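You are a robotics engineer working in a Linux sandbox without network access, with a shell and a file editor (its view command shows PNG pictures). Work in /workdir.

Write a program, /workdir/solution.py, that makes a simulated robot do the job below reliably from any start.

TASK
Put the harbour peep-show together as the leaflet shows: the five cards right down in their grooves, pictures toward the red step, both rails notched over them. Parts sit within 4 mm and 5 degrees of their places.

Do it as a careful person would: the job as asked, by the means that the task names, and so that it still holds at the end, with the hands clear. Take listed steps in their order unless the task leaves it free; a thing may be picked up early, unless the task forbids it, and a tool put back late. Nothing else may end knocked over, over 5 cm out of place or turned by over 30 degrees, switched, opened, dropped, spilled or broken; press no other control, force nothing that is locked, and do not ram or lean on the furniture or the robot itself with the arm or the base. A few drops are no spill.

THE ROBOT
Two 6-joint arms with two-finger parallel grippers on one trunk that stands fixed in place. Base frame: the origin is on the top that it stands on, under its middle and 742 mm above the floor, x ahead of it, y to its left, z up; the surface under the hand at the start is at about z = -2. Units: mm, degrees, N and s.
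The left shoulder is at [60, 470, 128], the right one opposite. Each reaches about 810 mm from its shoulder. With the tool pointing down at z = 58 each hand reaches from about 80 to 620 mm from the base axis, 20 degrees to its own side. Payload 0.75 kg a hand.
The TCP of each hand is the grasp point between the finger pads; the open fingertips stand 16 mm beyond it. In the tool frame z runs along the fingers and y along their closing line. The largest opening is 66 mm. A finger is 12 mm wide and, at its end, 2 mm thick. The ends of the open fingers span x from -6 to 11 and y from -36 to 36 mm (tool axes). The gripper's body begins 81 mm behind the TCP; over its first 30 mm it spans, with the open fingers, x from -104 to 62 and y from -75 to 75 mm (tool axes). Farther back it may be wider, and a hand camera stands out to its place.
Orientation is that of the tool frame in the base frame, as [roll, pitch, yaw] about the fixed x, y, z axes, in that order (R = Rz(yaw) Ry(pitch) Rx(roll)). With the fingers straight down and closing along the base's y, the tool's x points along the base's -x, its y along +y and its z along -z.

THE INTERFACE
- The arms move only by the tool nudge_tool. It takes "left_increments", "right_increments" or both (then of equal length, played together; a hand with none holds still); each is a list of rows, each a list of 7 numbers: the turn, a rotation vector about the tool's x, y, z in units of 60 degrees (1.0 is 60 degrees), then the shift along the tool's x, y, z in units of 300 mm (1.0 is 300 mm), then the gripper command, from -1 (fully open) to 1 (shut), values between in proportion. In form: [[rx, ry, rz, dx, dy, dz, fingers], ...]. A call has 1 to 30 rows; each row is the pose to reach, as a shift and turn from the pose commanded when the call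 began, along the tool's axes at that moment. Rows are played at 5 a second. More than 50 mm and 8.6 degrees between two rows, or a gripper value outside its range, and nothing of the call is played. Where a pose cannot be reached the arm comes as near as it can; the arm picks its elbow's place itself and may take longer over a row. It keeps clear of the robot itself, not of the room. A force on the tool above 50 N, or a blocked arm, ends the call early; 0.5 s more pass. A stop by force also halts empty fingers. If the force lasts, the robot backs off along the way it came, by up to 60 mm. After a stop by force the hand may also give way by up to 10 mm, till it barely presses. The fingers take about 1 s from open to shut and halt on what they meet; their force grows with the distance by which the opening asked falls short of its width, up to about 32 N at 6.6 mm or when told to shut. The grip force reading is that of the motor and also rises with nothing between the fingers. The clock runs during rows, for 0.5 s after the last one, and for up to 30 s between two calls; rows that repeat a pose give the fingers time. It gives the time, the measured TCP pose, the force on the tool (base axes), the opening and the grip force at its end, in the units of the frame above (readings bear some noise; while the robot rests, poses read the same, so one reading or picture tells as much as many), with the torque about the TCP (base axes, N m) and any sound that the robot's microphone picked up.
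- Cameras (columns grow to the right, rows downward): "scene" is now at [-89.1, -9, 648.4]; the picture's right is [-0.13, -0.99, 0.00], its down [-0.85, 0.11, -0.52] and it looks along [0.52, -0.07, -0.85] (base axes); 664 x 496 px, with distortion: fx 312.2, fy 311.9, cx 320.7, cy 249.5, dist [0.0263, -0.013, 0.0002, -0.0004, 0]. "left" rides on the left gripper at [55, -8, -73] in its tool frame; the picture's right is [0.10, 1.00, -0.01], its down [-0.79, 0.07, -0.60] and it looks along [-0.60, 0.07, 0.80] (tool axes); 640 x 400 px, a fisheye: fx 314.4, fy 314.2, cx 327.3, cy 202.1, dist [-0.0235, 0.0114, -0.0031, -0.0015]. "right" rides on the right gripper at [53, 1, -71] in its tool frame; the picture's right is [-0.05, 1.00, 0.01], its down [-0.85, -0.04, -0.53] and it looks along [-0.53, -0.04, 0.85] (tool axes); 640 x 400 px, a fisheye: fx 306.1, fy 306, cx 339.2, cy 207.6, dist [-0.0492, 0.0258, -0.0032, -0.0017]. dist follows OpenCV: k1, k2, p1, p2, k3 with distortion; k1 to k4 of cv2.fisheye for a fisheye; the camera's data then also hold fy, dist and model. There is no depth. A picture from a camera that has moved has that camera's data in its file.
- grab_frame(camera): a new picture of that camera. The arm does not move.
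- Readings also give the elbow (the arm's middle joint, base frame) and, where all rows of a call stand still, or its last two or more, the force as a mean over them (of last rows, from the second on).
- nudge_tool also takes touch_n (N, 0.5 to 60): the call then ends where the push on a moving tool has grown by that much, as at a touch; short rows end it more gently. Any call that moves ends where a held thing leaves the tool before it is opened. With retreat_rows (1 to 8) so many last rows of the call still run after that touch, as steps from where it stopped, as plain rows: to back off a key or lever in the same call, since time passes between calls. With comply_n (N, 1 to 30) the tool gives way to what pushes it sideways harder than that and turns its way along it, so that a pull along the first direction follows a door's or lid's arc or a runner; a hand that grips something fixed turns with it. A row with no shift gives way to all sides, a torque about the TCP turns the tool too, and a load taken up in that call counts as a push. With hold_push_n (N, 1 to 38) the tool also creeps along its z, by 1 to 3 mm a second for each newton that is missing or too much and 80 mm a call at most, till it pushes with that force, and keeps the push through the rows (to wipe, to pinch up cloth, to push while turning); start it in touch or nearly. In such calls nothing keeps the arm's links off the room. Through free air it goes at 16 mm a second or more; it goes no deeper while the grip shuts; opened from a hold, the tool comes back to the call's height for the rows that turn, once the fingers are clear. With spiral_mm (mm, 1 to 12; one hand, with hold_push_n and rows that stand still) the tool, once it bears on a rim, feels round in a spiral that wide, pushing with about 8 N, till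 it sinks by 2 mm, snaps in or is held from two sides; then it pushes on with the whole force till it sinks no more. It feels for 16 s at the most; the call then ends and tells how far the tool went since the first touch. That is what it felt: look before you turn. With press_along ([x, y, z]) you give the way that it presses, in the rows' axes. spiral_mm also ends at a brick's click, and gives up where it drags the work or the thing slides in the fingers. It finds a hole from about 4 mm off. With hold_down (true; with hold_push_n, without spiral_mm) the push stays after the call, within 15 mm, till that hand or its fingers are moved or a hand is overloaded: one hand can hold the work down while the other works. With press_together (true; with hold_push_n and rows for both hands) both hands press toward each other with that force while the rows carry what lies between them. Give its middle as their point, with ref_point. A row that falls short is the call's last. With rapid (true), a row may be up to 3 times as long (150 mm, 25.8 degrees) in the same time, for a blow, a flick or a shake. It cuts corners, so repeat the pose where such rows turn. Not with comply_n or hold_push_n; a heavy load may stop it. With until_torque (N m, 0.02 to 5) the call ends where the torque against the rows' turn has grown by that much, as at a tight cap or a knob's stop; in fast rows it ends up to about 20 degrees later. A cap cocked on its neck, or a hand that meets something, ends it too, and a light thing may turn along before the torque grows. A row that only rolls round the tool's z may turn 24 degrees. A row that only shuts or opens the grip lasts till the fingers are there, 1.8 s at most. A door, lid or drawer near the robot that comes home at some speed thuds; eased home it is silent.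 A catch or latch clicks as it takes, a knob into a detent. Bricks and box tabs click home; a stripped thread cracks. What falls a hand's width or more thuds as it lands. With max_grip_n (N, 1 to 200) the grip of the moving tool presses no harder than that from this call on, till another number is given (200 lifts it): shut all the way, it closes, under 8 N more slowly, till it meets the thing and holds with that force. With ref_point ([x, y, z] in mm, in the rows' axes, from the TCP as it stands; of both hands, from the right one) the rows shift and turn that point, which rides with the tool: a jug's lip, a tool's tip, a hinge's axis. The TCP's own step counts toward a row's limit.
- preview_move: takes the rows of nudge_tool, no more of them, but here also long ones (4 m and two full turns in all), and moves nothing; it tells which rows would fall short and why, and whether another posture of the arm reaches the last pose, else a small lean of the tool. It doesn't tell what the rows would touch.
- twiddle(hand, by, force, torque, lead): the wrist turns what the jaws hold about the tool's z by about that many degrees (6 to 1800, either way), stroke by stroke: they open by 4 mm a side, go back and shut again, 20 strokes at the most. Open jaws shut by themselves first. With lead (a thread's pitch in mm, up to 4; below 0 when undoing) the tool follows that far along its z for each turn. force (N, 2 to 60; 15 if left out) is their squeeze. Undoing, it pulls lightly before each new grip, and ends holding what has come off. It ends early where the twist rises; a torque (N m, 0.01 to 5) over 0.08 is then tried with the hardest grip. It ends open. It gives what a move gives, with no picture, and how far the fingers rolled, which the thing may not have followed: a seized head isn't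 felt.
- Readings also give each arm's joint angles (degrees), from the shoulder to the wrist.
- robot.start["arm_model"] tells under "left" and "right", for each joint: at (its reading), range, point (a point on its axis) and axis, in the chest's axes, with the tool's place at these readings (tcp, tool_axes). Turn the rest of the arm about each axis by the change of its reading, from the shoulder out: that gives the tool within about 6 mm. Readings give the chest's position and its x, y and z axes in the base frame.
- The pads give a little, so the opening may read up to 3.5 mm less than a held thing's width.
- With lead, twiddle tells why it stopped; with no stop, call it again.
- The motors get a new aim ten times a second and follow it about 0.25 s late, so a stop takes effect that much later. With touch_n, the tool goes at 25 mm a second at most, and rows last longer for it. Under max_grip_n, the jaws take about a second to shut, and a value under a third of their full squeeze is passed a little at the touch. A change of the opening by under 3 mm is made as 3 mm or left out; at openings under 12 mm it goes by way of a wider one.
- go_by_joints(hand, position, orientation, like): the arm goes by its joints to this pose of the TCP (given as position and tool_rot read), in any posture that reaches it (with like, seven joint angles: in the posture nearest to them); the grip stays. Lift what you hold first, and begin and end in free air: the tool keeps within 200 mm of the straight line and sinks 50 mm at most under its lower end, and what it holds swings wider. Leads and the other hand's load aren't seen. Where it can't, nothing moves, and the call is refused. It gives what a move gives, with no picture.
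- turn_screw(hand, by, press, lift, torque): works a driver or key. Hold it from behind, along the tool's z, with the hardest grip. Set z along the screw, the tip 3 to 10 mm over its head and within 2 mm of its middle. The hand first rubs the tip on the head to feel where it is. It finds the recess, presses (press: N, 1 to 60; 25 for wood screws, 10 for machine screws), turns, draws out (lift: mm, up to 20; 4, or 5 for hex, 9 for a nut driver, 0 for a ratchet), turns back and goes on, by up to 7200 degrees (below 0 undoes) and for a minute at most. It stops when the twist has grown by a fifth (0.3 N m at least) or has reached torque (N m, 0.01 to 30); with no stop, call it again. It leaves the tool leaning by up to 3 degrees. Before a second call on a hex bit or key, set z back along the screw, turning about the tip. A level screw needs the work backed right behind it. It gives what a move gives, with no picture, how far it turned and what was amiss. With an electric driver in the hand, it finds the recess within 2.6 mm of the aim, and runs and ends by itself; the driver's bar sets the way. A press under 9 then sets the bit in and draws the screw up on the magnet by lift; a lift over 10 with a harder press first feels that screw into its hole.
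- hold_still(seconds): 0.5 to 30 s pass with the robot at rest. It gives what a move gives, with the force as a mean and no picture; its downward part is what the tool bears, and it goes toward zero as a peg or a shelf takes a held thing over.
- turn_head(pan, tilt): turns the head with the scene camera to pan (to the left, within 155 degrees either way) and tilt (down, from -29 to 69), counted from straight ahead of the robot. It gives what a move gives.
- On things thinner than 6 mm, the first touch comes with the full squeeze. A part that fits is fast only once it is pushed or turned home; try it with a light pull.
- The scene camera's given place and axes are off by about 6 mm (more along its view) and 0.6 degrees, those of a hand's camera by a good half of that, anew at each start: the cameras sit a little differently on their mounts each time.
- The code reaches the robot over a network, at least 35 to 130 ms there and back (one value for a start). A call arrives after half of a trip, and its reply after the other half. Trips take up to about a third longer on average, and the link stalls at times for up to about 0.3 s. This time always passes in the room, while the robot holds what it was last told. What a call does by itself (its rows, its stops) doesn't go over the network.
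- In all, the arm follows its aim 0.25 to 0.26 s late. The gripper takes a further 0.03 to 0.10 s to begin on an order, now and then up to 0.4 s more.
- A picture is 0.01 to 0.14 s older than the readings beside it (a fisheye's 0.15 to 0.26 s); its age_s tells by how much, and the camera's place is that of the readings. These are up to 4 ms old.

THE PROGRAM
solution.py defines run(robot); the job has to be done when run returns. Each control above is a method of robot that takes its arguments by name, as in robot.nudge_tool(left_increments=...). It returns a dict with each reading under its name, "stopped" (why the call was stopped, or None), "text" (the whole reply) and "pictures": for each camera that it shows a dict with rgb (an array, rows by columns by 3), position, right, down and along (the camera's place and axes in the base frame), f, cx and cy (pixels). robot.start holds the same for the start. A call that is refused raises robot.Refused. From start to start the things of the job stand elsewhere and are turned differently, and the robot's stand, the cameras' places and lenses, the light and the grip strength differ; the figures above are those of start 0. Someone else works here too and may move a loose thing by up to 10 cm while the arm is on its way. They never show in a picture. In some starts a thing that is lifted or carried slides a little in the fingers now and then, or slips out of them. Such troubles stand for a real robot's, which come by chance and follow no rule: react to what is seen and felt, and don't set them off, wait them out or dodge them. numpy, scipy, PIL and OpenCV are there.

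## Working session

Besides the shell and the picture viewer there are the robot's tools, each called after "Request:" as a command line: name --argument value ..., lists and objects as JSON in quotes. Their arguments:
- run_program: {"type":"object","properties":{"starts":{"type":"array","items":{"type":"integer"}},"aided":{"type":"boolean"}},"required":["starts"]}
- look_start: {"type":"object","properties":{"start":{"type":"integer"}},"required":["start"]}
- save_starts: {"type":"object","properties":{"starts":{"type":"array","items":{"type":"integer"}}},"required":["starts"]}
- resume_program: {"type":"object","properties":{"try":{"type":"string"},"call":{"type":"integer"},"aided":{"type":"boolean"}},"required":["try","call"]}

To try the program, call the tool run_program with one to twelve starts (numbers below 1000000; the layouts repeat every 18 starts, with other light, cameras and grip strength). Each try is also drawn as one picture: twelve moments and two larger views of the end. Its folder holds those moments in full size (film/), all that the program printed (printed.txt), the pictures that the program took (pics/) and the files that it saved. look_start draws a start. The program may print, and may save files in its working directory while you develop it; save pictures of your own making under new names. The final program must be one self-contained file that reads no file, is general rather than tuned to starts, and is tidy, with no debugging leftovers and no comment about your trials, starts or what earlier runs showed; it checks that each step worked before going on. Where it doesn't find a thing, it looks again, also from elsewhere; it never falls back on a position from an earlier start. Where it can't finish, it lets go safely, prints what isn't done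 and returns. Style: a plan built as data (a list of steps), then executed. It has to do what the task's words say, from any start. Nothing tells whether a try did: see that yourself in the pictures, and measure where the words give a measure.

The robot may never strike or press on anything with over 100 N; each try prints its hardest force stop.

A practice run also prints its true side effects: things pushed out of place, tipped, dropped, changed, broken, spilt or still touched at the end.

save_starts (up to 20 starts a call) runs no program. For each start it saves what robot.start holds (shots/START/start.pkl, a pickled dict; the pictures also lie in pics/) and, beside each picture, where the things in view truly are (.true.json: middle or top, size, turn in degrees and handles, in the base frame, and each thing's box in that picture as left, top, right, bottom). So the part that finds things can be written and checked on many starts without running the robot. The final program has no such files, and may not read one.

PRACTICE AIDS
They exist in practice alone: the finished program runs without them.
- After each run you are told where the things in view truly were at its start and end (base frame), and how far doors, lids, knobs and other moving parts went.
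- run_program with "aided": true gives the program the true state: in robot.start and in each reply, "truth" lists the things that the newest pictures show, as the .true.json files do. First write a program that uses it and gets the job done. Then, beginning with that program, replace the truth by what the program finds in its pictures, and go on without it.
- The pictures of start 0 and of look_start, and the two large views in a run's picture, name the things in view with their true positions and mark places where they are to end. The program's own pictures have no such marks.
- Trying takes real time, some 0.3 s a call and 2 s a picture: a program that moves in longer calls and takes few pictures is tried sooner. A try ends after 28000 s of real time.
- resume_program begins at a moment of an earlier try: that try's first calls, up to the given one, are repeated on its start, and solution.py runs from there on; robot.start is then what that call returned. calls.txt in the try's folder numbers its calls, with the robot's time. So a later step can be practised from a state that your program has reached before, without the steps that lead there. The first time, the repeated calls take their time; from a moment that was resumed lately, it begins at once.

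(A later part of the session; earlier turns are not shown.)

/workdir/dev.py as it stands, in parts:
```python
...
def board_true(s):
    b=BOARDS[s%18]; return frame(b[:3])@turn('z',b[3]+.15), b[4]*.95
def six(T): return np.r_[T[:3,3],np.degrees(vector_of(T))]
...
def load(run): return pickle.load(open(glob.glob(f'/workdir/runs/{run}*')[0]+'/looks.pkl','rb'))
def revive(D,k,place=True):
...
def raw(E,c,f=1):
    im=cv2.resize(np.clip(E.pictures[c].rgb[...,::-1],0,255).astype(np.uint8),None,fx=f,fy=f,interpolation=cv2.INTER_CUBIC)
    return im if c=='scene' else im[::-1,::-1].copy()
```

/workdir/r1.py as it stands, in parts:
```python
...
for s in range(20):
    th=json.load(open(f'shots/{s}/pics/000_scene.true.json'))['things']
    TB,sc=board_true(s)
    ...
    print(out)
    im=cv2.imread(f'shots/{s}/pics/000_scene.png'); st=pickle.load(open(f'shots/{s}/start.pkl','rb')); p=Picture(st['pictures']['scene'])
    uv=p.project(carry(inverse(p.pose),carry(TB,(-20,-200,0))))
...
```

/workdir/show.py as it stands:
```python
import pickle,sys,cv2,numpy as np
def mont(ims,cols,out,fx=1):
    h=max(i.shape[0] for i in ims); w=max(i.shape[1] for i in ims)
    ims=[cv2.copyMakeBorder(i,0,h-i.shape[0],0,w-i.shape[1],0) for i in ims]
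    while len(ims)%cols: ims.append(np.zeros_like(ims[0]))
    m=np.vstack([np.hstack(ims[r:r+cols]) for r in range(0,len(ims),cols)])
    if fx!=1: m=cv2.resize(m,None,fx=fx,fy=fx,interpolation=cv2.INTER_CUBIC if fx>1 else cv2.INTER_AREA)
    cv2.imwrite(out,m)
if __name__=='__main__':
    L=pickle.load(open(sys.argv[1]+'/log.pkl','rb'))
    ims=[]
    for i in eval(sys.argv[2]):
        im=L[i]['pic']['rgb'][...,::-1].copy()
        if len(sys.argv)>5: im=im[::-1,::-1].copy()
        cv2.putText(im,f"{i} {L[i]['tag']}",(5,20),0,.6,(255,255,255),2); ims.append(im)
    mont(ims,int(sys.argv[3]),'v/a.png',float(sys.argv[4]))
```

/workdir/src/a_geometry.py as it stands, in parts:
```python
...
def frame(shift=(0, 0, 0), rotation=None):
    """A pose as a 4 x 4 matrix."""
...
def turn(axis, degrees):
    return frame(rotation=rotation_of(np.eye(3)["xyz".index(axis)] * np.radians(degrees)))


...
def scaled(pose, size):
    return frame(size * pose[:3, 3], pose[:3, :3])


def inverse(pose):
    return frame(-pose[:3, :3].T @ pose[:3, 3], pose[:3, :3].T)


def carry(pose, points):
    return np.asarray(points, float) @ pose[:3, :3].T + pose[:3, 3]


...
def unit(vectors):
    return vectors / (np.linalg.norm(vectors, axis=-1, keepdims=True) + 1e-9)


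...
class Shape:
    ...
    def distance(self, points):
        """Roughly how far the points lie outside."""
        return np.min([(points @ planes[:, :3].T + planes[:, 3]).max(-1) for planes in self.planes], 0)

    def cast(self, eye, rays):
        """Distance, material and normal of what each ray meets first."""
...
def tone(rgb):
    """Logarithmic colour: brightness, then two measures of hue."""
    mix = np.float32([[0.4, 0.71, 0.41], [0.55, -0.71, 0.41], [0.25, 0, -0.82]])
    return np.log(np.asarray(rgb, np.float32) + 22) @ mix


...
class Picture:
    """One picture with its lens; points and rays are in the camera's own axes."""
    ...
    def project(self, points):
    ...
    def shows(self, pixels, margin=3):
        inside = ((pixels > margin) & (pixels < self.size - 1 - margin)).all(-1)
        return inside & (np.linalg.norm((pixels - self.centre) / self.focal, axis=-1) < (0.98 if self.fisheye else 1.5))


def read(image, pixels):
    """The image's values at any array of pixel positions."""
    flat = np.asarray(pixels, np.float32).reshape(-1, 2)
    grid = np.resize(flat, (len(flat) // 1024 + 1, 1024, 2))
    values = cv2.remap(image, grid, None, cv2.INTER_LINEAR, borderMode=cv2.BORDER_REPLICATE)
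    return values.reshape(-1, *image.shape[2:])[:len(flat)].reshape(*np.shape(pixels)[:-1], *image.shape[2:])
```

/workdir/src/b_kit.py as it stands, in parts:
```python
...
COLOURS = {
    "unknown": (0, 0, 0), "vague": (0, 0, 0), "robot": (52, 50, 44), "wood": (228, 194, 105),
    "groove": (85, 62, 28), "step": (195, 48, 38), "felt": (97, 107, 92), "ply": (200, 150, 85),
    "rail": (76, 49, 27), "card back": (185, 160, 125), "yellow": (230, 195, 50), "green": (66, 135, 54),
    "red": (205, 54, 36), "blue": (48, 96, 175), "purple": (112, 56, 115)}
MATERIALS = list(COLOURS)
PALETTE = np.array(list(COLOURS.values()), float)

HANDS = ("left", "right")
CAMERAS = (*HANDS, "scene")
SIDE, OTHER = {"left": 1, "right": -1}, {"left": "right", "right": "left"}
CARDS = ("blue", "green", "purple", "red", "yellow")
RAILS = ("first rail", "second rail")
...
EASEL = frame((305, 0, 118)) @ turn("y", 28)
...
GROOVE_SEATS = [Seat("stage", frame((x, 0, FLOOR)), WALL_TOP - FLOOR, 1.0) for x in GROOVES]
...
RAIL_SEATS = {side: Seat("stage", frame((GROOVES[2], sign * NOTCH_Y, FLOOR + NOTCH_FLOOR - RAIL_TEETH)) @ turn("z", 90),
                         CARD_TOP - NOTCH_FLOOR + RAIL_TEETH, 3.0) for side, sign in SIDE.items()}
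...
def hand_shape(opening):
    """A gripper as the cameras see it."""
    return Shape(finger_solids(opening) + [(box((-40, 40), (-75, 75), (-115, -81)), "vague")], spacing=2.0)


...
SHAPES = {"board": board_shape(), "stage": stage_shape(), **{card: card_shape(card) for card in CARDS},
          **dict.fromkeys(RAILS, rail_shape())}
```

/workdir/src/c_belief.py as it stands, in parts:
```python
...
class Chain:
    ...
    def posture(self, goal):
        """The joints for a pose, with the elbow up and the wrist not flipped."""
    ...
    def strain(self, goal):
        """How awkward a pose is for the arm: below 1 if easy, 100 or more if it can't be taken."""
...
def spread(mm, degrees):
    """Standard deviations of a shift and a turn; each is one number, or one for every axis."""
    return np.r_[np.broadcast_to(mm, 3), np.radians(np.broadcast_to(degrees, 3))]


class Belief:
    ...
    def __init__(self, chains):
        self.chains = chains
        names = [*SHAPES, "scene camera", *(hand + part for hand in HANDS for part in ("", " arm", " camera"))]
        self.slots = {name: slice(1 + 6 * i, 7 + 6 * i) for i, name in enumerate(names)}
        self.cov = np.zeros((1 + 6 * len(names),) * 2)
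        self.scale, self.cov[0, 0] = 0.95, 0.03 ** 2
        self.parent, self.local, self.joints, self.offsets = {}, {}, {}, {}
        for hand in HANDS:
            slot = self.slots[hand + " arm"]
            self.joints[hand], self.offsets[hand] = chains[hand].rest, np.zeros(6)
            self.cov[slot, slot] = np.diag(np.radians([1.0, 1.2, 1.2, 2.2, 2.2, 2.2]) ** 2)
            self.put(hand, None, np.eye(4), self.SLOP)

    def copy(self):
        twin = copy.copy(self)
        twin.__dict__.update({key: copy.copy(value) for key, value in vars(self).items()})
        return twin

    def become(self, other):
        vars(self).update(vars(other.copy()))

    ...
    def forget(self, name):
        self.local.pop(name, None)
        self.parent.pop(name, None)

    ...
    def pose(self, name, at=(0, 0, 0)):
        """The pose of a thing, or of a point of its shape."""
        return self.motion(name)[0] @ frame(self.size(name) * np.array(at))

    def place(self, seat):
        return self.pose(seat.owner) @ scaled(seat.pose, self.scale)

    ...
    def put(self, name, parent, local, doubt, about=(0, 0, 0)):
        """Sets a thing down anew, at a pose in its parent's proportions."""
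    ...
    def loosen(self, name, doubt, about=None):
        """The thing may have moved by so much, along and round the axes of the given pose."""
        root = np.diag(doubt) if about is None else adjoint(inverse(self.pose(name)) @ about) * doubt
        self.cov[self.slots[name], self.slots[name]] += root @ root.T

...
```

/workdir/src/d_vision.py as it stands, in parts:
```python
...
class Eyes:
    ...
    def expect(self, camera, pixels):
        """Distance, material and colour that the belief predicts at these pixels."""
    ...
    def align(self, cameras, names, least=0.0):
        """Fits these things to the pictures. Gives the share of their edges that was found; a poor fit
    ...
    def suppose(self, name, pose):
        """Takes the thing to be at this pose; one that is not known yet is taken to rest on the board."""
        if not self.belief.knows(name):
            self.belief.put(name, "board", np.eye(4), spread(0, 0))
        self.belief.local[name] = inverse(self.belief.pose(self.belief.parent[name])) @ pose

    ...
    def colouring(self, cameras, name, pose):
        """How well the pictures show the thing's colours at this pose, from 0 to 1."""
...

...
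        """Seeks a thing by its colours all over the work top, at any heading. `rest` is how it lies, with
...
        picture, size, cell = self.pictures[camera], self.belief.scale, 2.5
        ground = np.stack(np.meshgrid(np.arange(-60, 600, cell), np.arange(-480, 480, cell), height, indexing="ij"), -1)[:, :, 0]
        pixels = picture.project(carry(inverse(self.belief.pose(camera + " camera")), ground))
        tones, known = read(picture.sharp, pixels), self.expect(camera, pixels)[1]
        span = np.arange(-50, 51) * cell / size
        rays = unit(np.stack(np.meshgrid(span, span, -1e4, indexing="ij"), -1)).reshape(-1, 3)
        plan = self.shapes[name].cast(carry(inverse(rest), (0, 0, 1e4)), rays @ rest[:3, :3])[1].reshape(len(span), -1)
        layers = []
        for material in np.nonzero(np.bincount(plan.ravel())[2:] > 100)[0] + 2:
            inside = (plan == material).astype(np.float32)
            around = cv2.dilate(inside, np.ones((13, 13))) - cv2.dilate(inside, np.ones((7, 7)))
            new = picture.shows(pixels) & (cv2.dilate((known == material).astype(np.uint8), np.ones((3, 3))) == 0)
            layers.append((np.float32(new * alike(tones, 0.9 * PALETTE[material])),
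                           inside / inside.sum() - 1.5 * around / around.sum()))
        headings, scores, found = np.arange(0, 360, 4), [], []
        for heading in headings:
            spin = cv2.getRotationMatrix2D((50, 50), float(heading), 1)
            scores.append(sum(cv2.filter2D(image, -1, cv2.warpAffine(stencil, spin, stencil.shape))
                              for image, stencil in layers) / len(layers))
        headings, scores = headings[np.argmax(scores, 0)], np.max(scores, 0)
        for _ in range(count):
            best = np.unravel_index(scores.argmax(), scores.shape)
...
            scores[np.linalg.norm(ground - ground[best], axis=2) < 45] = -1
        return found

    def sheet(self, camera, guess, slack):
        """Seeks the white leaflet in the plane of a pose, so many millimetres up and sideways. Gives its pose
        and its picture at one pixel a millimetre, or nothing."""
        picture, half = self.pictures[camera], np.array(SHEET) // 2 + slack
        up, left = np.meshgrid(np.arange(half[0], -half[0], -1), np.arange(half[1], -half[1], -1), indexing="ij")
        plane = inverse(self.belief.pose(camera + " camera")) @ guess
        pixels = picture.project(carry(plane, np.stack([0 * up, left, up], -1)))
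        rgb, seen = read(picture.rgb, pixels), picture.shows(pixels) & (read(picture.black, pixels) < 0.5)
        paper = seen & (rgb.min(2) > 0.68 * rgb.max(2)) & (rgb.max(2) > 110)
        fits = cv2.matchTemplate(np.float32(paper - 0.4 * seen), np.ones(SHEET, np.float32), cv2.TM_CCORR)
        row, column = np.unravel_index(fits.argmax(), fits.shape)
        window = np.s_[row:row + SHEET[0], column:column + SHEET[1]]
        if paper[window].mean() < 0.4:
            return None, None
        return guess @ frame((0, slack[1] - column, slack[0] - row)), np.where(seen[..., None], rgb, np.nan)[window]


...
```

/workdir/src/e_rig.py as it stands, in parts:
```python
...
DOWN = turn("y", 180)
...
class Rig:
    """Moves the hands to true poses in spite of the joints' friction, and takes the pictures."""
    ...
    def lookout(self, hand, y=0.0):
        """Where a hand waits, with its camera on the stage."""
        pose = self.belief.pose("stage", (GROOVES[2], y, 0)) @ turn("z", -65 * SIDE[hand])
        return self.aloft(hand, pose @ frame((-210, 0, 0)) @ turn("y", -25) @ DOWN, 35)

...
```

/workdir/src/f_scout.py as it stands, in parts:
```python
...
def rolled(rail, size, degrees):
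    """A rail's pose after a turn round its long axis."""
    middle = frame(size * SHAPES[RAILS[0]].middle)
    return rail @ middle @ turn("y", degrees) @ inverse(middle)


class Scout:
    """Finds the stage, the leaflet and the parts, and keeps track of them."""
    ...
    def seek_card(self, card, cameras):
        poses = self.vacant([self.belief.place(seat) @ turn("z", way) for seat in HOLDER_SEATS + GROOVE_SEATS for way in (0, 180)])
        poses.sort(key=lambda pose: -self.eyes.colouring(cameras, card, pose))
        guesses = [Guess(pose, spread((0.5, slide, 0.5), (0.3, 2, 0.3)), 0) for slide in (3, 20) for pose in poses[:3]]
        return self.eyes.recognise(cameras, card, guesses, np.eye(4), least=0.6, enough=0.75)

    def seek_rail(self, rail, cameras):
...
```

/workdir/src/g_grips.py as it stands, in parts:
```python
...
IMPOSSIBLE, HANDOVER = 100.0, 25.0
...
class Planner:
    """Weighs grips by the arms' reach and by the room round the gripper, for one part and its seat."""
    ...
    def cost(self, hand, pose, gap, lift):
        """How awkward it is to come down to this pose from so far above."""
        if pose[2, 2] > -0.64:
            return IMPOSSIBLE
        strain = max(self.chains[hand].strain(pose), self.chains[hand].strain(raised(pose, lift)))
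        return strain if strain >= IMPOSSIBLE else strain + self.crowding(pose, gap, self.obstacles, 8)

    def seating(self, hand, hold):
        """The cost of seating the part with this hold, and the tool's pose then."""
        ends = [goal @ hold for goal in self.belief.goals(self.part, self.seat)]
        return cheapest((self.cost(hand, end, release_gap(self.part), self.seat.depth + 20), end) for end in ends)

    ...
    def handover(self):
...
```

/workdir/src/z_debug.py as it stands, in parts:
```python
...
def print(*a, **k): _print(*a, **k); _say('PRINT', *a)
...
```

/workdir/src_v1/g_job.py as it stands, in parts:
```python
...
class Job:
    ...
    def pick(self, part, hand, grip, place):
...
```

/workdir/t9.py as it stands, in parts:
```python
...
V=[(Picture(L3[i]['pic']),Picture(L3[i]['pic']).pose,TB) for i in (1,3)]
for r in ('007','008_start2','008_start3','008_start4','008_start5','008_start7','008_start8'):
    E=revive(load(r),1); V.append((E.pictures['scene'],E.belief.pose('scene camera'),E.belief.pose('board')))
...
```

```bash
cd /workdir && cat > t10.py <<'E'
from dev import *
class FakeRig(Rig):
    def __init__(s,E): s.eyes=E; s.belief=E.belief; s.chains=E.belief.chains
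for r in ('008_start3','007'):
    D=load(r); E=revive(D,1); rig=FakeRig(E); sc=Scout(rig); B=E.belief
    for c in CARDS:
        t=time.time(); ok=sc.seek_card(c,list(CAMERAS)); print(c,ok,six(B.local[c])/[.95,.95,.95,1,1,1],round(time.time()-t,1))
    Scout.examine=lambda s,r:True
    for c in RAILS:
        t=time.time(); ok=sc.seek_rail(c,list(CAMERAS)); print(c,ok,six(B.pose(c,(0,0,13))),round(time.time()-t,1))
    print([six(rig.lookout(h)).round(0) for h in HANDS])
    p=E.sheet('scene',B.pose('board')@EASEL,(70,220))[0]; print(six(p))
    for hand in HANDS:
        view = frame(carry(p, (0, 0, 15))) @ turn("z", -20 * SIDE[hand]) @ turn("y", -52) @ DOWN@frame((0,0,-230)); print(view[:3,3],view[:3,2],rig.chains[hand].strain(view),np.degrees(rig.chains[hand].posture(view)))
    for c,seat in list(zip(["yellow", "green", "red", "blue", "purple"],GROOVE_SEATS))+list(zip(RAILS,(RAIL_SEATS['right'],RAIL_SEATS['left']))):
        t=time.time(); P=Planner(rig,c,seat); h,g,pose=P.pick(); print(c,h,g.pose[:3,3],g.pose[:3,2],g.pose[:3,0],np.round(g[1:],1),P.cost(h,pose@g.pose,g.gap,40).round(2),P.seating(h,g.pose)[0].round(2),round(time.time()-t,1))
        if c in CARDS or c==RAILS[0]: E.suppose(c,B.place(seat))
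    c=RAILS[1]; p0=B.pose(c)
    for roll in (90,270,180):
      for side in HANDS:
        B.forget(c); E.suppose(c,rolled(p0,B.scale,roll)); seat=RAIL_SEATS[side]
        t=time.time(); h,g,pose=Planner(rig,c,seat).pick(); print(roll,side,h,g.pose[:3,3],g.pose[:3,2],g.pose[:3,0],np.round(g[1:],1),round(time.time()-t,1))
        for k in range(3):
            B.put(c,h,inverse(g.pose),spread(0,0)); P=Planner(rig,c,seat)
            if P.seating(h,g.pose)[0]<HANDOVER: break
            try: h,g,pose=P.handover()
            except Trouble as e: print(e); break
            print('    ->',h,g.pose[:3,3],g.pose[:3,2],g.pose[:3,0],np.round(g[1:],1),np.degrees(rig.chains[h].posture(pose@g.pose)).round(0),round(time.time()-t,1))
E
python3 t10.py
```

```text
blue True [  51.66 -209.13   -0.31    0.24    0.72   -0.08] 0.3
green True [-40.15 220.18   0.35   0.14  -0.04   0.06] 0.3
purple True [ 61.83 205.62  -0.1    0.16   1.68  -0.05] 0.3
red True [164.6  232.1    0.24   0.26   0.53   0.  ] 0.3
yellow True [ 165.05 -220.37    0.4    -0.07   -1.38    0.49] 0.2
first rail True [ 131.77 -274.49    8.91    0.12    0.96  120.12] 1.0
second rail True [ 282.18 -306.47   22.     -0.29    0.89    0.77] 1.0
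[array([218., 107., 191.,  86., 133., -19.]), array([ 213., -273.,  191.,  -84.,  134.,   19.])]
[607.95 -86.42 135.28   0.17  27.99  -0.8 ]
[444.68 -24.52 290.13] [ 0.74 -0.27 -0.62] 1.1158593030182673 [ 61.75  31.2   47.37 -36.04  63.01  47.03]
[ 444.68 -148.5   290.13] [ 0.74  0.27 -0.62] 0.04620708718822304 [ 48.5   -0.36  93.25 -32.93  43.77  43.54]
yellow right [  0.     3.5  102.78] [ 0.  0. -1.] [-0. -1. -0.] [  3.  33.   0. 100.] 0.1 0.07 0.4
green left [  0.    -1.53 104.13] [ 0.   -0.5  -0.87] [-0.    0.87 -0.5 ] [  3.   33.    1.4 100. ] 0.08 2.95 0.4
red left [  0.    -1.53 104.13] [ 0.   -0.5  -0.87] [-0.    0.87 -0.5 ] [  3.   33.    1.4 100. ] 0.13 2.22 0.2
blue right [  0.     3.5  102.78] [ 0.  0. -1.] [-0. -1. -0.] [  3.  33.   0. 100.] 0.08 0.07 0.4
purple left [  0.    -2.26 103.79] [ 0.   -0.34 -0.94] [-0.    0.94 -0.34] [  3.   33.    0.6 100. ] 0.07 1.74 0.3
first rail right [  0.   -17.1   27.03] [ 0. -0. -1.] [-0.  1. -0.] [11.7 42.   0.   3. ] 0.03 0.66 1.4
second rail right [  0.   -10.1   27.03] [ 0.  0. -1.] [-0. -1. -0.] [11.7 42.   0.   3. ] 0.08 0.79 1.2
90 left right [-13.24 -40.52  13.01] [0.97 0.26 0.  ] [ 0.26 -0.97 -0.  ] [ 26.   56.  102.6   0.1] 0.5
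    -> left [ 0.   13.32 27.53] [ 0.   -0.26 -0.97] [-0.    0.97 -0.26] [11.7 42.   0.6  2.1] [50.  8. 92. 39. 48. 17.] 1.2
90 right right [-13.24 -40.52  13.01] [0.97 0.26 0.  ] [ 0.26 -0.97 -0.  ] [ 26.   56.  102.6   0.1] 0.5
    -> left [ 0.   47.28  0.31] [-0.   -0.26  0.97] [ 0.   -0.97 -0.26] [ 11.7  42.  102.6   0.1] [45. 16. 85. 42. 51. 41.] 1.0
    -> right [ 0.   -7.11 25.71] [ 0.   -0.26 -0.97] [-0.   -0.97  0.26] [11.7 42.   0.6  5.1] [  44.    9.  113.  101.   45. -121.] 1.8
270 left right [ 13.24 -40.52  13.01] [-0.97  0.26 -0.  ] [-0.26 -0.97  0.  ] [ 26.   56.  102.6   0.1] 0.5
    -> left [ 0.   20.08 25.71] [ 0.   -0.26 -0.97] [-0.   -0.97  0.26] [11.7 42.   0.6  2.1] [48. 10. 90. 40. 50. 44.] 1.1
270 right right [ 13.24 -40.52  13.01] [-0.97  0.26 -0.  ] [-0.26 -0.97  0.  ] [ 26.   56.  102.6   0.1] 0.5
    -> left [ 0.   47.28 25.71] [ 0.   -0.26 -0.97] [-0.   -0.97  0.26] [11.7 42.   2.6  0.1] [44. 12. 87. 41. 53. 41.] 1.0
    -> right [  0.   -49.82  23.67] [ 0.    0.5  -0.87] [-0.    0.87  0.5 ] [11.7 42.   4.2  0.2] [ 53.  15.  71.  14.  76. 142.] 1.6
180 left right [  0.   -40.52  -1.5 ] [-0.    0.26  0.97] [ 0.   -0.97  0.26] [ 11.7  42.  102.6   0.1] 0.5
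    -> left [  0.   -20.08  25.71] [ 0.    0.26 -0.97] [-0.    0.97  0.26] [11.7 42.   0.6  2.1] [  44.    7.  110.   96.   44. -114.] 1.2
180 right right [  0.   -40.52  -1.5 ] [-0.    0.26  0.97] [ 0.   -0.97  0.26] [ 11.7  42.  102.6   0.1] 0.5
    -> left [11.43 47.28 13.01] [-0.97 -0.26 -0.  ] [ 0.26 -0.97  0.  ] [ 26.   56.  102.6   0.1] [44. 13. 90. 43. 50. 39.] 1.0
    -> right [  0.   -20.08  25.71] [ 0.    0.26 -0.97] [-0.    0.97  0.26] [11.7 42.   0.6  2.1] [48. 10. 90. 40. 50. 44.] 1.8
blue True [  51.92 -208.44   -0.05    0.1     0.61    0.07] 0.3
green True [-39.83 219.18  -0.05  -0.12  -0.54  -0.07] 0.3
purple True [ 62.   204.05  -0.19   0.02  -1.59  -0.1 ] 1.0
red True [163.86 230.33   0.33   0.29  -0.7    0.12] 0.3
yellow True [ 163.73 -217.93   -0.24    0.27    0.51   -0.15] 0.2
first rail True [ 207.7  -202.83   21.79    0.78    0.19  -35.89] 1.1
second rail True [139.35 212.23  16.25  -6.31 -21.28   3.6 ] 2.1
[array([166., 156., 191.,  83., 134., -18.]), array([ 174., -225.,  191.,  -86.,  132.,   19.])]
[560.8  -51.17 132.79  -0.29  28.     1.08]
[397.53  10.95 287.63] [ 0.74 -0.27 -0.62] 0.07638472874887993 [ 64.9   17.63  69.53 -40.83  58.23  55.99]
[ 397.53 -113.02  287.63] [ 0.74  0.27 -0.62] 0.07217861066272041 [ 57.99  -0.24  93.61 -39.94  49.02  54.42]
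yellow right [  0.     2.93 102.5 ] [ 0.    0.17 -0.98] [-0.   -0.98 -0.17] [  3.   33.    0.2 100. ] 0.1 0.03 0.4
green left [  0.    -2.26 102.96] [ 0.   -0.34 -0.94] [-0.    0.94 -0.34] [  3.   33.    0.6 100. ] 0.04 0.8 0.4
red left [  0.    -2.93 102.5 ] [ 0.   -0.17 -0.98] [-0.    0.98 -0.17] [  3.   33.    0.2 100. ] 0.07 0.92 0.3
blue right [  0.     3.5  101.94] [ 0.  0. -1.] [-0. -1. -0.] [  3.  33.   0. 100.] 0.05 0.09 0.4
purple left [  0.    -2.93 102.5 ] [ 0.   -0.17 -0.98] [-0.    0.98 -0.17] [  3.   33.    0.2 100. ] 0.04 0.42 0.4
first rail right [ 0.   13.77 27.33] [ 0.    0.26 -0.97] [-0.   -0.97 -0.26] [11.6 42.   0.6  5.1] 0.0 1.34 0.7
second rail left [ 0.    9.99 26.83] [ 0. -0. -1.] [-0.  1. -0.] [11.6 42.   0.   3. ] 0.02 0.77 1.5
90 left left [-13.29  40.2   12.91] [ 0.97 -0.26  0.  ] [ 0.26  0.97 -0.  ] [ 25.8  56.  102.6   0.1] 0.6
    -> right [  0.   -13.22  27.33] [ 0.    0.26 -0.97] [-0.   -0.97 -0.26] [11.6 42.   0.6  2.1] [50.  8. 92. 39. 48. 17.] 1.4
90 right left [-13.29  40.2   12.91] [ 0.97 -0.26  0.  ] [ 0.26  0.97 -0.  ] [ 25.8  56.  102.6   0.1] 0.6
    -> right [ 0.   -9.99 26.83] [ 0.  0. -1.] [-0. -1. -0.] [11.6 42.   0.   3. ] [51.  8. 91. 36. 49. 19.] 1.5
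270 left left [13.29 40.2  12.91] [-0.97 -0.26 -0.  ] [-0.26  0.97  0.  ] [ 25.8  56.  102.6   0.1] 0.6
    -> right [  0.   -19.98  25.51] [ 0.    0.26 -0.97] [-0.    0.97  0.26] [11.6 42.   0.6  2.1] [48. 10. 90. 40. 50. 44.] 1.4
270 right left [13.29 40.2  12.91] [-0.97 -0.26 -0.  ] [-0.26  0.97  0.  ] [ 25.8  56.  102.6   0.1] 0.6
    -> right [  0.   -19.98  25.51] [ 0.    0.26 -0.97] [-0.    0.97  0.26] [11.6 42.   0.6  2.1] [48. 10. 90. 40. 50. 44.] 1.6
180 left left [ 0.  40.2 -1.5] [-0.   -0.26  0.97] [0.   0.97 0.26] [ 11.6  42.  102.6   0.1] 0.6
    -> right [ 0.   -7.01 25.51] [ 0.   -0.26 -0.97] [-0.   -0.97  0.26] [11.6 42.   0.6  5.1] [  44.    9.  113.  101.   45. -121.] 1.3
180 right left [ 0.  40.2 -1.5] [-0.   -0.26  0.97] [0.   0.97 0.26] [ 11.6  42.  102.6   0.1] 0.6
    -> right [ 0.   -7.01 25.51] [ 0.   -0.26 -0.97] [-0.   -0.97  0.26] [11.6 42.   0.6  5.1] [  44.    9.  113.  101.   45. -121.] 1.4
```

```bash
cd /workdir && cat > t11.py <<'E'
from dev import *
def cases():
    for r,s in (('007',1),('008_start2',2),('008_start3',3),('008_start4',4),('008_start5',5),('008_start7',7),('008_start8',8)):
        yield s,revive(load(r),1),['scene']
    for s in range(20):
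        st=pickle.load(open(f'shots/{s}/start.pkl','rb'))
        class R: start=st
        rig=Rig(R); E=rig.eyes; B=E.belief; E.shapes.update({h:hand_shape(66) for h in HANDS}); E.pictures={c:Picture(st['pictures'][c]) for c in CAMERAS}
        for i,pose in enumerate(E.spot("scene", "stage", frame((0, 0, -18)), 25, count=4)):
            B.put("board", None, pose, spread((9, 7, 6), (0.1, 0.1, 2.5)))
            B.put("stage", "board", np.eye(4), spread((0.6, 0.6, 0.1), (0.05, 0.05, 0.4)))
            q=E.align(["scene"], ["board", "stage"])
            if q>.55: break
        if i or q<.8: print('  stage',s,i,q.round(2),six(inverse(board_true(s)[0])@B.pose('board')).round(0))
        yield s,E,['scene']
if __name__=='__main__':
  ims=[]
  for s,E,cams in cases():
    B=E.belief; T=[np.array(t['centre']) for t in json.load(open(f'shots/{s}/pics/000_scene.true.json'))['things'] if 'rail' in t['name']]
    rail=RAILS[0]; mid=SHAPES[rail].middle; out=''; im=raw(E,'scene')
    for i,pose in enumerate(E.spot('scene',rail,frame(-mid),B.pose('board')[2,3]+8,count=5)):
        c=carry(pose,mid); real=min(np.linalg.norm((c-t)[:2]) for t in T)<35; qs=[]
        for roll in (0,90):
            b=B.copy(); E.suppose(rail,rolled(pose,B.scale,roll)); B.loosen(rail,spread(6,5),B.pose(rail,mid)); q=E.align(cams,[rail]); qs.append((q,E.colouring(cams,rail,B.pose(rail)))); B.become(b)
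        q,k=max(qs); out+=f" {'R' if real else '-'}{q:.2f}/{k:.2f}"
        uv=E.pictures['scene'].project(carry(inverse(B.pose('scene camera'))@pose,[(0,-66,13),(0,66,13)])).astype(int); cv2.line(im,tuple(uv[0].tolist()),tuple(uv[1].tolist()),(255,255,0)); cv2.putText(im,str(i),tuple(uv[0].tolist()),0,.5,(255,255,255))
    print(s,out); ims.append(im[130:,50:-50])
  mont(ims[:6],3,'v/a.png')
E
python3 t11.py
```

```text
1  R0.94/0.66 -0.51/0.54 -0.62/0.51 -0.42/0.29 -0.70/0.44
2  R0.97/0.80 R0.95/0.76 -0.93/0.78 -0.95/0.76 -0.77/0.50
3  R0.95/0.77 R0.94/0.71 -0.65/0.70 -0.69/0.60 -0.70/0.72
4  R0.93/0.66 R0.97/0.56 -0.69/0.40 -0.45/0.42 -0.66/0.41
5  R0.73/0.77 R0.95/0.70 -0.60/0.63 -0.66/0.61 -0.86/0.61
7  R0.85/0.74 R0.97/0.81 -0.95/0.74 -0.87/0.29 -0.77/0.41
8  R0.94/0.69 R0.73/0.65 -0.65/0.23 -0.54/0.21 -0.84/0.38
  stage 0 0 0.73 [-5. 10. -3.  0.  0.  0.]
0  R0.78/0.71 R0.93/0.81 -0.44/0.56 -0.67/0.65 -0.49/0.52
  stage 1 0 0.72 [ 3.  5. -1. -0. -0. -0.]
1  R0.95/0.65 -0.66/0.58 -0.45/0.27 -0.60/0.51 -0.76/0.44
  stage 2 0 0.72 [ 0.  0. -2. -0.  0. -0.]
2  R0.95/0.80 R0.95/0.77 -0.81/0.64 -0.96/0.79 -0.81/0.48
  stage 3 0 0.7 [-4.  0. -5. -0. -0.  1.]
3  R0.94/0.71 R0.96/0.76 -1.00/0.66 -0.96/0.72 -0.95/0.76
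  stage 4 0 0.74 [-5.  1. -1.  0.  0. -0.]
4  R0.88/0.70 R0.92/0.64 -0.98/0.58 -0.62/0.40 -0.80/0.38
  stage 5 0 0.72 [-9. -0.  4.  0. -0.  0.]
5  R0.79/0.50 R0.96/0.72 -0.67/0.66 -0.57/0.76 -0.95/0.65
  stage 6 0 0.69 [ 3.  4. -2. -0. -0. -0.]
6  R0.89/0.70 -0.00/0.00 -0.84/0.44 -0.96/0.65 -0.80/0.33
  stage 7 0 0.77 [-3.  0. -4. -0. -0. -0.]
7  R0.94/0.75 R0.95/0.81 -0.71/0.53 -0.80/0.32 -0.95/0.75
  stage 8 0 0.75 [-7.  2. -2. -0. -0. -0.]
8  R0.95/0.70 R0.90/0.64 -0.34/0.26 -0.45/0.21 -0.76/0.41
  stage 9 0 0.72 [-2. -5.  4. -0. -0. -1.]
9  R0.99/0.63 R1.00/0.88 -0.87/0.52 -0.69/0.79 -0.98/0.63
  stage 10 0 0.73 [13. -3. -7. -0. -0.  0.]
10  R0.93/0.75 R0.95/0.70 -0.98/0.75 -0.92/0.61 -0.65/0.53
  stage 11 0 0.71 [ 5.  6. -6. -0. -0. -0.]
11  R0.99/0.64 R0.96/0.68 -0.99/0.63 -1.00/0.65 -0.64/0.60
  stage 12 0 0.74 [-5. -1. -3.  0.  0. -0.]
12  R0.99/0.74 -0.68/0.39 R0.98/0.64 -0.72/0.76 -0.78/0.42
  stage 13 0 0.68 [-5.  6. -4.  0. -0. -0.]
13  R0.89/0.73 -0.96/0.37 -0.97/0.40 -0.35/0.14 -0.52/0.42
  stage 14 3 0.12 [ 45. -66.  -2.   0.  -0. 174.]
14  -0.86/0.62 -1.00/0.56 -0.47/0.17 -0.75/0.60 -0.44/0.48
  stage 15 0 0.74 [-5.  1. -2. -0.  0.  1.]
15  R0.95/0.83 -0.62/0.66 -0.54/0.26 -0.80/0.82 -0.89/0.44
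  stage 16 0 0.71 [-3.  4.  2.  0. -0. -0.]
16  R0.95/0.78 R0.92/0.72 -0.71/0.66 -0.91/0.67 -0.85/0.69
  stage 17 0 0.73 [-2. -3. -0. -0.  0.  1.]
17  R0.94/0.62 -0.49/0.38 R0.91/0.87 -0.50/0.49 -0.86/0.41
  stage 18 0 0.73 [11. -5. -4.  0. -0. -1.]
18  R0.78/0.69 R0.78/0.55 -0.72/0.58 R0.91/0.68 -0.65/0.52
  stage 19 0 0.72 [ 1. -2. -1. -0. -0. -1.]
19  R0.97/0.80 -0.53/0.64 -0.51/0.32 -0.66/0.68 -0.51/0.17
```

View /workdir/v/a.png

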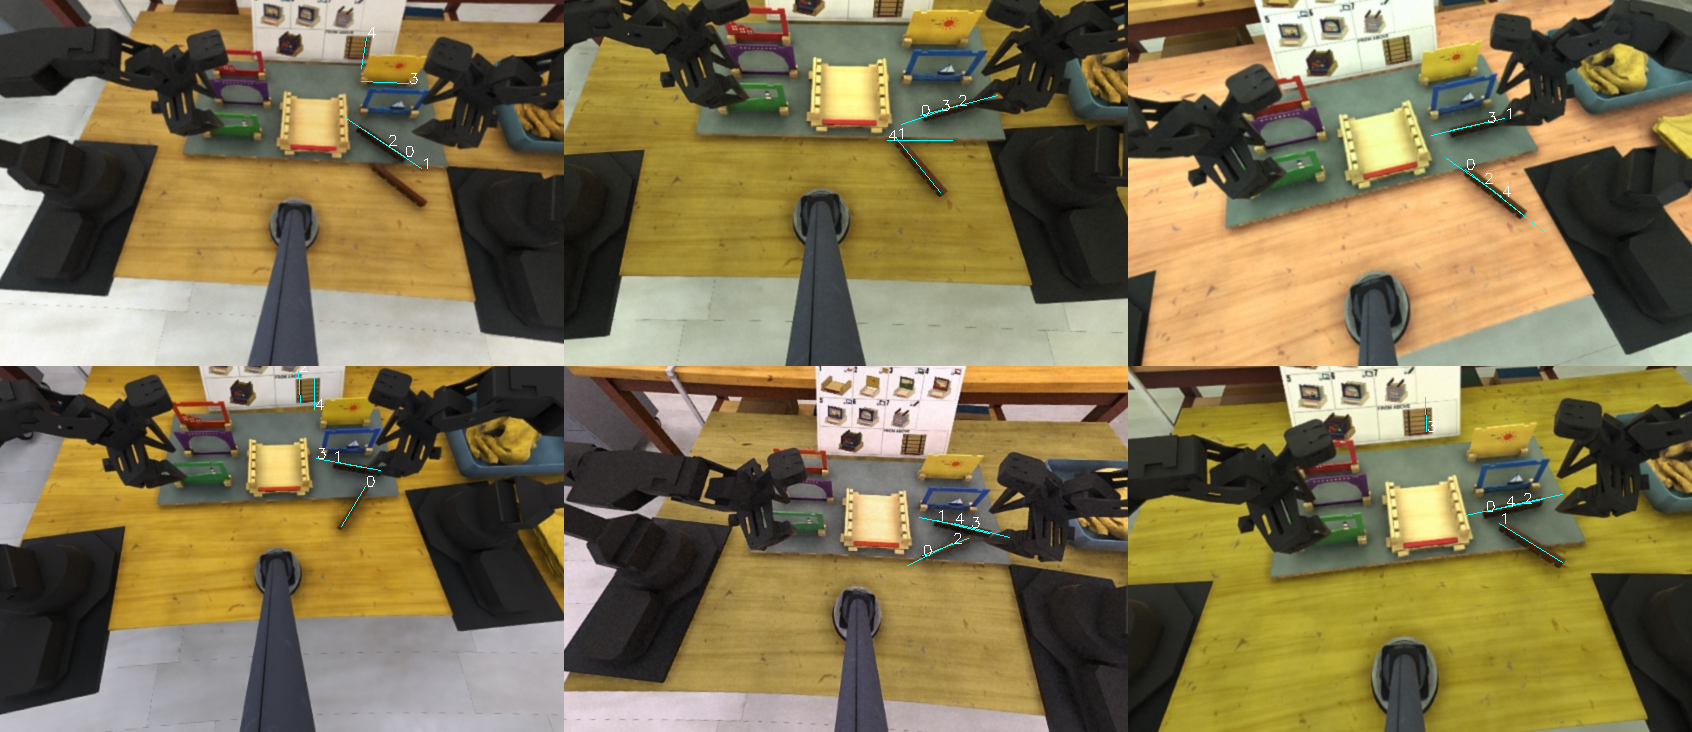

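```bash
cd /workdir && cat > t12.py <<'E'
from dev import *
print('rail',tone(.9*np.array(COLOURS['rail'])),'wood',tone(.9*np.array(COLOURS['wood'])),'step',tone(.9*np.array(COLOURS['step'])))
out={}
for s in range(20):
    st=pickle.load(open(f'shots/{s}/start.pkl','rb'))
    class R: start=st
    rig=Rig(R); E=rig.eyes; B=E.belief; E.shapes.update({h:hand_shape(66) for h in HANDS}); E.pictures={c:Picture(st['pictures'][c]) for c in CAMERAS}
    B.put("board", None, board_true(s)[0], spread((9, 7, 6), (0.1, 0.1, 2.5))); B.put("stage", "board", np.eye(4), spread((0.6, 0.6, 0.1), (0.05, 0.05, 0.4)))
    q=E.align(["scene"], ["board", "stage"]); p=E.pictures['scene']; M=inverse(B.pose('scene camera'))@B.pose('board')@inverse(board_true(s)[0])
    f=lambda P:np.median(read(p.sharp,p.project(carry(M,P))).reshape(-1,3),0).round(1)
    g=lambda P:f(carry(board_true(s)[0],B.scale*np.array(P)))
    T=[t['centre'] for t in json.load(open(f'shots/{s}/pics/000_scene.true.json'))['things'] if 'rail' in t['name']]
    print(s,*[f([t]) for t in T],'table',g([(-150,y,-14) for y in range(100,250,10)]),'felt',g([(150,y,0) for y in range(-50,50,10)]),'wood',g([(x,0,12) for x in range(-50,50,10)]),'step',g([(-73,y,18) for y in range(-40,40,10)]),'robot',f([(60,-400,30),(60,400,30),(40,420,30)]))
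E
python3 t12.py | sed 's/  */ /g; s/\[ /[/g'
```

```text
rail [5.07 0.22 0.42] wood [6.26 0.1 0.49] step [5.42 0.79 0.58]
0 [4.6 0.2 0.3] [5.2 0.2 0.4] table [6.1 0.2 0.4] felt [5.9 -0. 0. ] wood [6.6 0.1 0.3] step [5.6 0.6 0.6] robot [4.5 0. 0.1]
1 [4.6 0.2 0.4] [4.9 0.3 0.5] table [6.1 0.1 0.6] felt [5.8 -0. 0.1] wood [6.5 0.1 0.4] step [5.5 0.7 0.5] robot [4.5 0. 0.1]
2 [4.9 0.2 0.3] [5. 0.3 0.5] table [6. 0.1 0.7] felt [5.9 -0.1 0.1] wood [6.6 0. 0.4] step [5.7 0.7 0.5] robot [4.5 0. 0.1]
3 [4.8 0.2 0.4] [5. 0.2 0.5] table [6.4 0.2 0.4] felt [6. -0.1 0. ] wood [6.6 -0. 0.3] step [5.7 0.6 0.6] robot [4.6 0. 0.1]
4 [4.4 0.2 0.4] [5.2 0.2 0.6] table [6. 0.2 0.8] felt [5.8 -0.1 0. ] wood [6.5 0.1 0.4] step [5.6 0.6 0.8] robot [4.5 0. 0. ]
5 [4.6 0.2 0.3] [5.3 0.2 0.4] table [6.1 0.1 0.5] felt [6. 0. 0.] wood [6.6 0.1 0.3] step [5.6 0.7 0.7] robot [4.6 0.1 0.1]
6 [4.6 0.2 0.5] [5. 0.3 0.8] table [6.1 0.2 0.6] felt [5.8 -0.1 0.1] wood [6.4 0. 0.4] step [5.5 0.7 0.8] robot [4.5 0. 0.2]
7 [5. 0.2 0.3] [4.9 0.2 0.5] table [6. 0.1 0.8] felt [6. -0.1 0.1] wood [6.6 0. 0.3] step [5.7 0.7 0.5] robot [4.5 0. 0.1]
8 [4.6 0.2 0.4] [5. 0.3 0.6] table [5.7 0.2 1.1] felt [5.6 -0. 0.1] wood [6.3 0.1 0.5] step [5.4 0.7 0.7] robot [4.5 0.1 0.1]
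9 [4.9 0.2 0.3] [5.1 0.2 0.4] table [6.2 0.1 0.5] felt [5.9 -0.1 0.1] wood [6.6 0.1 0.4] step [5.6 0.7 0.4] robot [4.5 0. 0.1]
10 [4.9 0.2 0.3] [5.2 0.2 0.6] table [6.2 0.1 0.8] felt [6. -0. 0.] wood [6.6 0.1 0.3] step [5.7 0.6 0.5] robot [4.7 0. 0.1]
11 [4.9 0.1 0.3] [5.1 0.2 0.5] table [6.3 0.1 0.9] felt [6. -0.1 0. ] wood [6.6 -0. 0.3] step [5.6 0.7 0.5] robot [4.6 -0. 0.1]
12 [4.9 0.2 0.4] [5.1 0.2 0.6] table [6.1 0.2 0.8] felt [5.8 -0.1 0.1] wood [6.4 0.1 0.6] step [5.4 0.7 0.8] robot [4.4 0. 0.1]
13 [4.6 0.3 0.6] [4.9 0.3 0.7] table [6.1 0.2 1. ] felt [5.8 0. 0.1] wood [6.5 0.1 0.6] step [5.5 0.8 0.9] robot [4.6 0.1 0.2]
14 [4.7 0.1 0.5] [5. 0.2 0.7] table [6. 0.1 0.5] felt [5.8 -0.1 0.1] wood [6.5 0. 0.6] step [5.4 0.6 1.2] robot [4.5 0. 0.1]
15 [4.7 0.2 0.5] [5.1 0.3 0.7] table [6.2 0.2 0.6] felt [5.9 -0.1 0.1] wood [6.5 0. 0.5] step [5.6 0.8 0.6] robot [4.7 0. 0.1]
16 [4.7 0.2 0.4] [4.9 0.2 0.5] table [6.4 0.1 0.5] felt [5.9 -0.1 0.1] wood [6.5 -0. 0.3] step [5.6 0.6 0.7] robot [4.6 0. 0.1]
17 [4.6 0.2 0.3] [5. 0.2 0.4] table [5.8 0.1 0.4] felt [5.7 -0. 0. ] wood [6.4 0. 0.3] step [5.4 0.7 0.5] robot [4.4 0. 0.1]
18 [4.4 0.1 0.3] [5.1 0.1 0.4] table [6.1 0.1 0.8] felt [5.8 -0.1 0. ] wood [6.5 -0. 0.3] step [5.5 0.5 0.8] robot [4.5 0. 0. ]
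19 [4.6 0.2 0.4] [4.9 0.2 0.6] table [6. 0.2 0.4] felt [6. -0.1 0. ] wood [6.6 -0. 0.3] step [5.6 0.7 0.7] robot [4.6 0. 0.1]
```

```bash
cd /workdir && cat > ed.py <<'E'
def sub(path, old, new, count=1):
    path='/workdir/src/'+[f for f in sorted(__import__('os').listdir('/workdir/src')) if f.startswith(path+'_')][0]
    s=open(path).read(); assert old in s, (path, old); open(path,'w').write(s.replace(old,new,count))
def cut(path, a, b, new):
    path='/workdir/src/'+[f for f in sorted(__import__('os').listdir('/workdir/src')) if f.startswith(path+'_')][0]
    s=open(path).read(); i=s.index(a); j=s.index(b,i+1) if b else len(s); open(path,'w').write(s[:i]+new+s[j:])
E
python3 - <<'E'
from ed import *
sub('b','''PALETTE = np.array(list(COLOURS.values()), float)
''','''PALETTE = np.array(list(COLOURS.values()), float)
TONE_RANGES = {"rail": ((4.1, 0.07, 0.2), (5.5, 0.45, 1.1)), "wood": ((6.15, -0.15, 0.15), (7.0, 0.2, 0.8)),
               "step": ((4.9, 0.38, 0.1), (6.2, 1.3, 1.6))}
''')
cut('d','    def spot(','    def sheet(','''    def spot(self, camera, name, rest, height, count):
        """Seeks a thing by its colours all over the work top, at any heading. `rest` is how it lies, with
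        its middle at the origin, and `height` the height of that. Gives the likeliest poses."""
        picture, shape, size, cell = self.pictures[camera], self.shapes[name], self.belief.scale, 2.5
        ground = np.dstack(np.meshgrid(np.arange(-60, 600, cell), np.arange(-480, 480, cell), height, indexing="ij"))
        pixels = picture.project(carry(inverse(self.belief.pose(camera + " camera")), ground))
        tones, known = read(picture.sharp, pixels), self.expect(camera, pixels)[1]
        span = np.arange(-50, 51) * cell / size
        rays = unit(np.dstack(np.meshgrid(span, span, -1e4, indexing="ij"))).reshape(-1, 3)
        plan = shape.cast(carry(inverse(rest), (0, 0, 1e4)), rays @ rest[:3, :3])[1].reshape(len(span), -1)
        layers = []
        for material in np.nonzero(np.bincount(plan.ravel())[2:] > 60)[0] + 2:
            inside = np.float32(plan == material)
            around = cv2.dilate(inside, np.ones((17, 17))) - cv2.dilate(inside, np.ones((11, 11)))
            new = picture.shows(pixels) & (cv2.dilate(np.uint8(known == material), np.ones((5, 5))) == 0)
            low, high = TONE_RANGES[MATERIALS[material]]
            match = np.clip(0.5 + 8 * np.minimum(tones - low, high - tones).min(2), 0, 1)
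            layers.append((np.float32(new * match), inside / inside.sum() - around / around.sum()))
        headings, scores, found = np.arange(0, 360, 4), [], []
        for heading in headings:
            spin = cv2.getRotationMatrix2D((50, 50), float(heading), 1)
            scores.append(np.mean([cv2.filter2D(image, -1, cv2.warpAffine(stencil, spin, stencil.shape))
                                   for image, stencil in layers], 0))
        headings, scores = headings[np.argmax(scores, 0)], np.max(scores, 0)
        while len(found) < count and scores.max() > 0.3:
            best = np.unravel_index(scores.argmax(), scores.shape)
            self.scores = getattr(self, 'scores', [])[:len(found)] + [scores.max()]
            found.append(frame(ground[best]) @ turn("z", headings[best]) @ scaled(rest, size))
            scores[shape.distance(carry(inverse(found[-1]), ground) / size) < 30] = 0
        return found

''')
E
sed -i "s|{q:.2f}/{k:.2f}|{E.scores[i]:.2f}:{qs[0][0]:.2f},{qs[1][0]:.2f}/{k:.2f}|; s|if i or q<.8: print('  stage',s,i,|if i or q<.6 or E.scores[0]<.55 or len(E.scores)>1: print('  stage',np.round(E.scores,2),s,i,|" t11.py && python3 t11.py
```

```text
1  R0.94:0.91,0.94/0.66 R0.94:0.91,0.80/0.71 -0.56:0.71,0.68/0.43 -0.50:0.71,0.33/0.60 -0.46:0.22,0.46/0.31
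2  R0.93:0.96,0.81/0.76 R0.85:0.95,0.57/0.78 -0.75:0.75,0.16/0.52 -0.66:0.77,0.12/0.38 -0.61:0.82,0.33/0.37
3  R0.99:0.95,0.89/0.77 R0.81:0.94,0.85/0.72 -0.36:0.39,0.50/0.28 -0.32:0.80,0.68/0.24 -0.31:0.56,0.63/0.24
4  R0.89:0.93,0.60/0.65 R0.71:0.98,0.82/0.57 -0.66:0.70,0.78/0.41 -0.58:0.61,0.67/0.47 -0.56:0.73,0.19/0.27
5  R0.94:0.93,0.84/0.68 R0.89:0.73,0.49/0.77 -0.54:0.66,0.41/0.61 -0.48:0.71,0.67/0.53 -0.44:0.74,0.75/0.46
7  R0.99:0.94,0.70/0.75 R0.88:0.97,0.78/0.81 -0.50:0.60,0.54/0.23 -0.49:0.41,0.72/0.34 -0.49:0.62,0.26/0.16
8  R1.00:0.96,0.85/0.73 -0.87:0.31,0.19/0.14 -0.79:0.30,0.01/0.13 -0.75:0.52,0.38/0.15 R0.74:0.40,0.10/0.32
  stage [0.87 0.45 0.43 0.36] 0 0 0.73 [-5.  9. -3.  0.  0.  0.]
0  R0.98:0.84,0.64/0.71 R0.94:0.93,0.38/0.81 -0.93:0.43,0.43/0.58 -0.43:0.83,0.76/0.45 -0.42:0.71,0.37/0.54
  stage [0.84 0.46 0.44 0.42] 1 0 0.72 [ 3.  5. -1. -0. -0. -0.]
1  R0.95:0.93,0.94/0.64 R0.93:0.91,0.90/0.70 -0.61:0.93,0.49/0.53 -0.52:0.59,0.74/0.58 -0.49:0.38,0.40/0.29
  stage [0.91 0.47 0.46 0.4 ] 2 0 0.72 [-0.  2. -2. -0.  0. -0.]
2  R0.98:0.94,0.00/0.80 R0.93:0.95,0.82/0.76 -0.73:0.75,0.34/0.51 -0.65:0.73,0.29/0.30 -0.57:0.73,0.17/0.36
  stage [0.91 0.52 0.49 0.45] 3 0 0.7 [-4.  1. -5. -0. -0.  1.]
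3  R0.99:0.95,0.81/0.76 R0.95:0.96,0.71/0.71 -0.40:0.84,0.70/0.32 -0.36:0.46,0.49/0.25 -0.35:0.57,0.43/0.17
  stage [0.81 0.46 0.45 0.36] 4 0 0.74 [-5. -1. -1.  0.  0. -0.]
4  R0.98:0.93,0.80/0.70 R0.89:0.93,0.54/0.65 -0.65:0.81,0.20/0.29 -0.61:0.69,0.76/0.41 -0.60:0.69,0.63/0.51
  stage [0.89 0.46 0.45 0.38] 5 0 0.72 [-8. -0.  4. -0. -0. -0.]
5  R0.96:0.97,0.81/0.72 -0.90:0.50,0.54/0.67 R0.87:0.77,0.80/0.48 -0.65:0.47,0.58/0.81 -0.56:0.85,0.72/0.51
  stage [0.79 0.42 0.36 0.35] 6 0 0.69 [ 3.  4. -2. -0. -0. -0.]
6  R1.00:0.93,0.85/0.69 R0.78:0.63,0.89/0.28 -0.71:0.15,0.42/0.22 -0.71:0.00,0.00/0.00 -0.70:0.66,0.79/0.43
  stage [0.85 0.43 0.42 0.36] 7 0 0.76 [-2. -2. -5. -0. -0. -0.]
7  R0.99:0.94,0.71/0.75 R0.88:0.95,0.80/0.81 -0.57:0.40,0.71/0.36 -0.53:0.62,0.58/0.26 -0.52:0.39,0.31/0.12
  stage [0.74 0.47 0.46 0.4 ] 8 0 0.75 [-7.  0. -2. -0. -0. -0.]
8  R1.00:0.96,0.83/0.70 -0.87:0.21,0.17/0.11 -0.87:0.08,0.36/0.05 -0.78:0.30,0.49/0.33 -0.78:0.41,0.94/0.39
  stage [0.89 0.47 0.42 0.41] 9 0 0.72 [-2. -4.  4. -0. -0. -1.]
9  R0.97:1.00,0.80/0.88 R0.94:0.98,0.79/0.63 -0.48:0.80,0.61/0.40 -0.43:0.80,0.74/0.35 -0.42:0.44,0.66/0.41
  stage [0.88 0.48 0.43 0.41] 10 0 0.73 [13. -3. -7. -0. -0.  0.]
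10  R0.96:0.98,0.70/0.75 R0.91:0.95,0.52/0.70 -0.43:0.62,0.62/0.41 -0.42:0.00,0.44/0.09 -0.41:0.60,0.57/0.27
  stage [0.9  0.55 0.41 0.38] 11 0 0.71 [ 5.  6. -6. -0. -0. -0.]
11  R1.00:0.99,0.56/0.64 R0.94:0.95,0.76/0.68 -0.43:0.94,0.94/0.38
  stage [0.82 0.51 0.43 0.4 ] 12 0 0.74 [-5. -1. -3.  0.  0. -0.]
12  R0.98:0.96,0.72/0.73 -0.95:0.62,0.41/0.53 R0.92:0.98,0.50/0.64 -0.57:0.41,0.54/0.26 -0.56:0.82,0.64/0.56
  stage [0.81 0.47 0.43 0.39] 13 0 0.68 [-5.  5. -4.  0. -0. -0.]
13  R0.96:0.89,0.78/0.74 R0.92:0.86,0.76/0.25 -0.67:0.80,0.86/0.47 -0.66:0.35,0.41/0.19 -0.60:0.95,0.90/0.43
  stage [0.79 0.52 0.39 0.38] 14 0 0.72 [ 9. -3. -1. -0. -0.  0.]
14  R0.95:0.93,0.80/0.62 R0.92:0.98,0.68/0.50 -0.52:0.38,0.75/0.13 -0.45:0.63,0.27/0.41 -0.42:0.81,0.44/0.36
  stage [0.87 0.49 0.46 0.46] 15 0 0.74 [-5.  3. -3. -0. -0.  1.]
15  R0.99:0.74,0.75/0.38 R0.98:0.94,0.81/0.81 -0.60:0.88,0.43/0.44 -0.55:0.57,0.72/0.39 -0.41:0.94,0.80/0.59
  stage [0.86 0.53 0.44 0.44] 16 0 0.71 [-3.  4.  2.  0. -0. -0.]
16  R0.98:0.94,0.80/0.78 R0.96:0.93,0.81/0.72 -0.51:0.40,0.63/0.24 -0.39:0.71,0.72/0.40 -0.35:0.56,0.37/0.28
  stage [0.8  0.47 0.47 0.4 ] 17 0 0.73 [-2. -0. -0. -0.  0.  1.]
17  R0.99:0.95,0.82/0.62 R0.83:0.91,0.46/0.87 -0.77:0.39,0.23/0.42 -0.76:0.53,0.59/0.44 -0.72:0.56,0.85/0.41
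  stage [0.79 0.45 0.45 0.38] 18 0 0.73 [11. -4. -4.  0. -0. -1.]
18  R0.91:0.89,0.29/0.69 R0.83:0.71,0.63/0.55 -0.56:0.36,0.37/0.30 R0.42:0.29,0.14/0.35 -0.36:0.31,0.20/0.09
  stage [0.91 0.45 0.44 0.41] 19 0 0.72 [ 1. -2. -1. -0. -0. -1.]
19  R0.97:0.97,0.82/0.81 R0.92:0.95,0.85/0.72 -0.62:0.49,0.47/0.63 -0.39:0.73,0.77/0.47 -0.39:0.52,0.46/0.34
```

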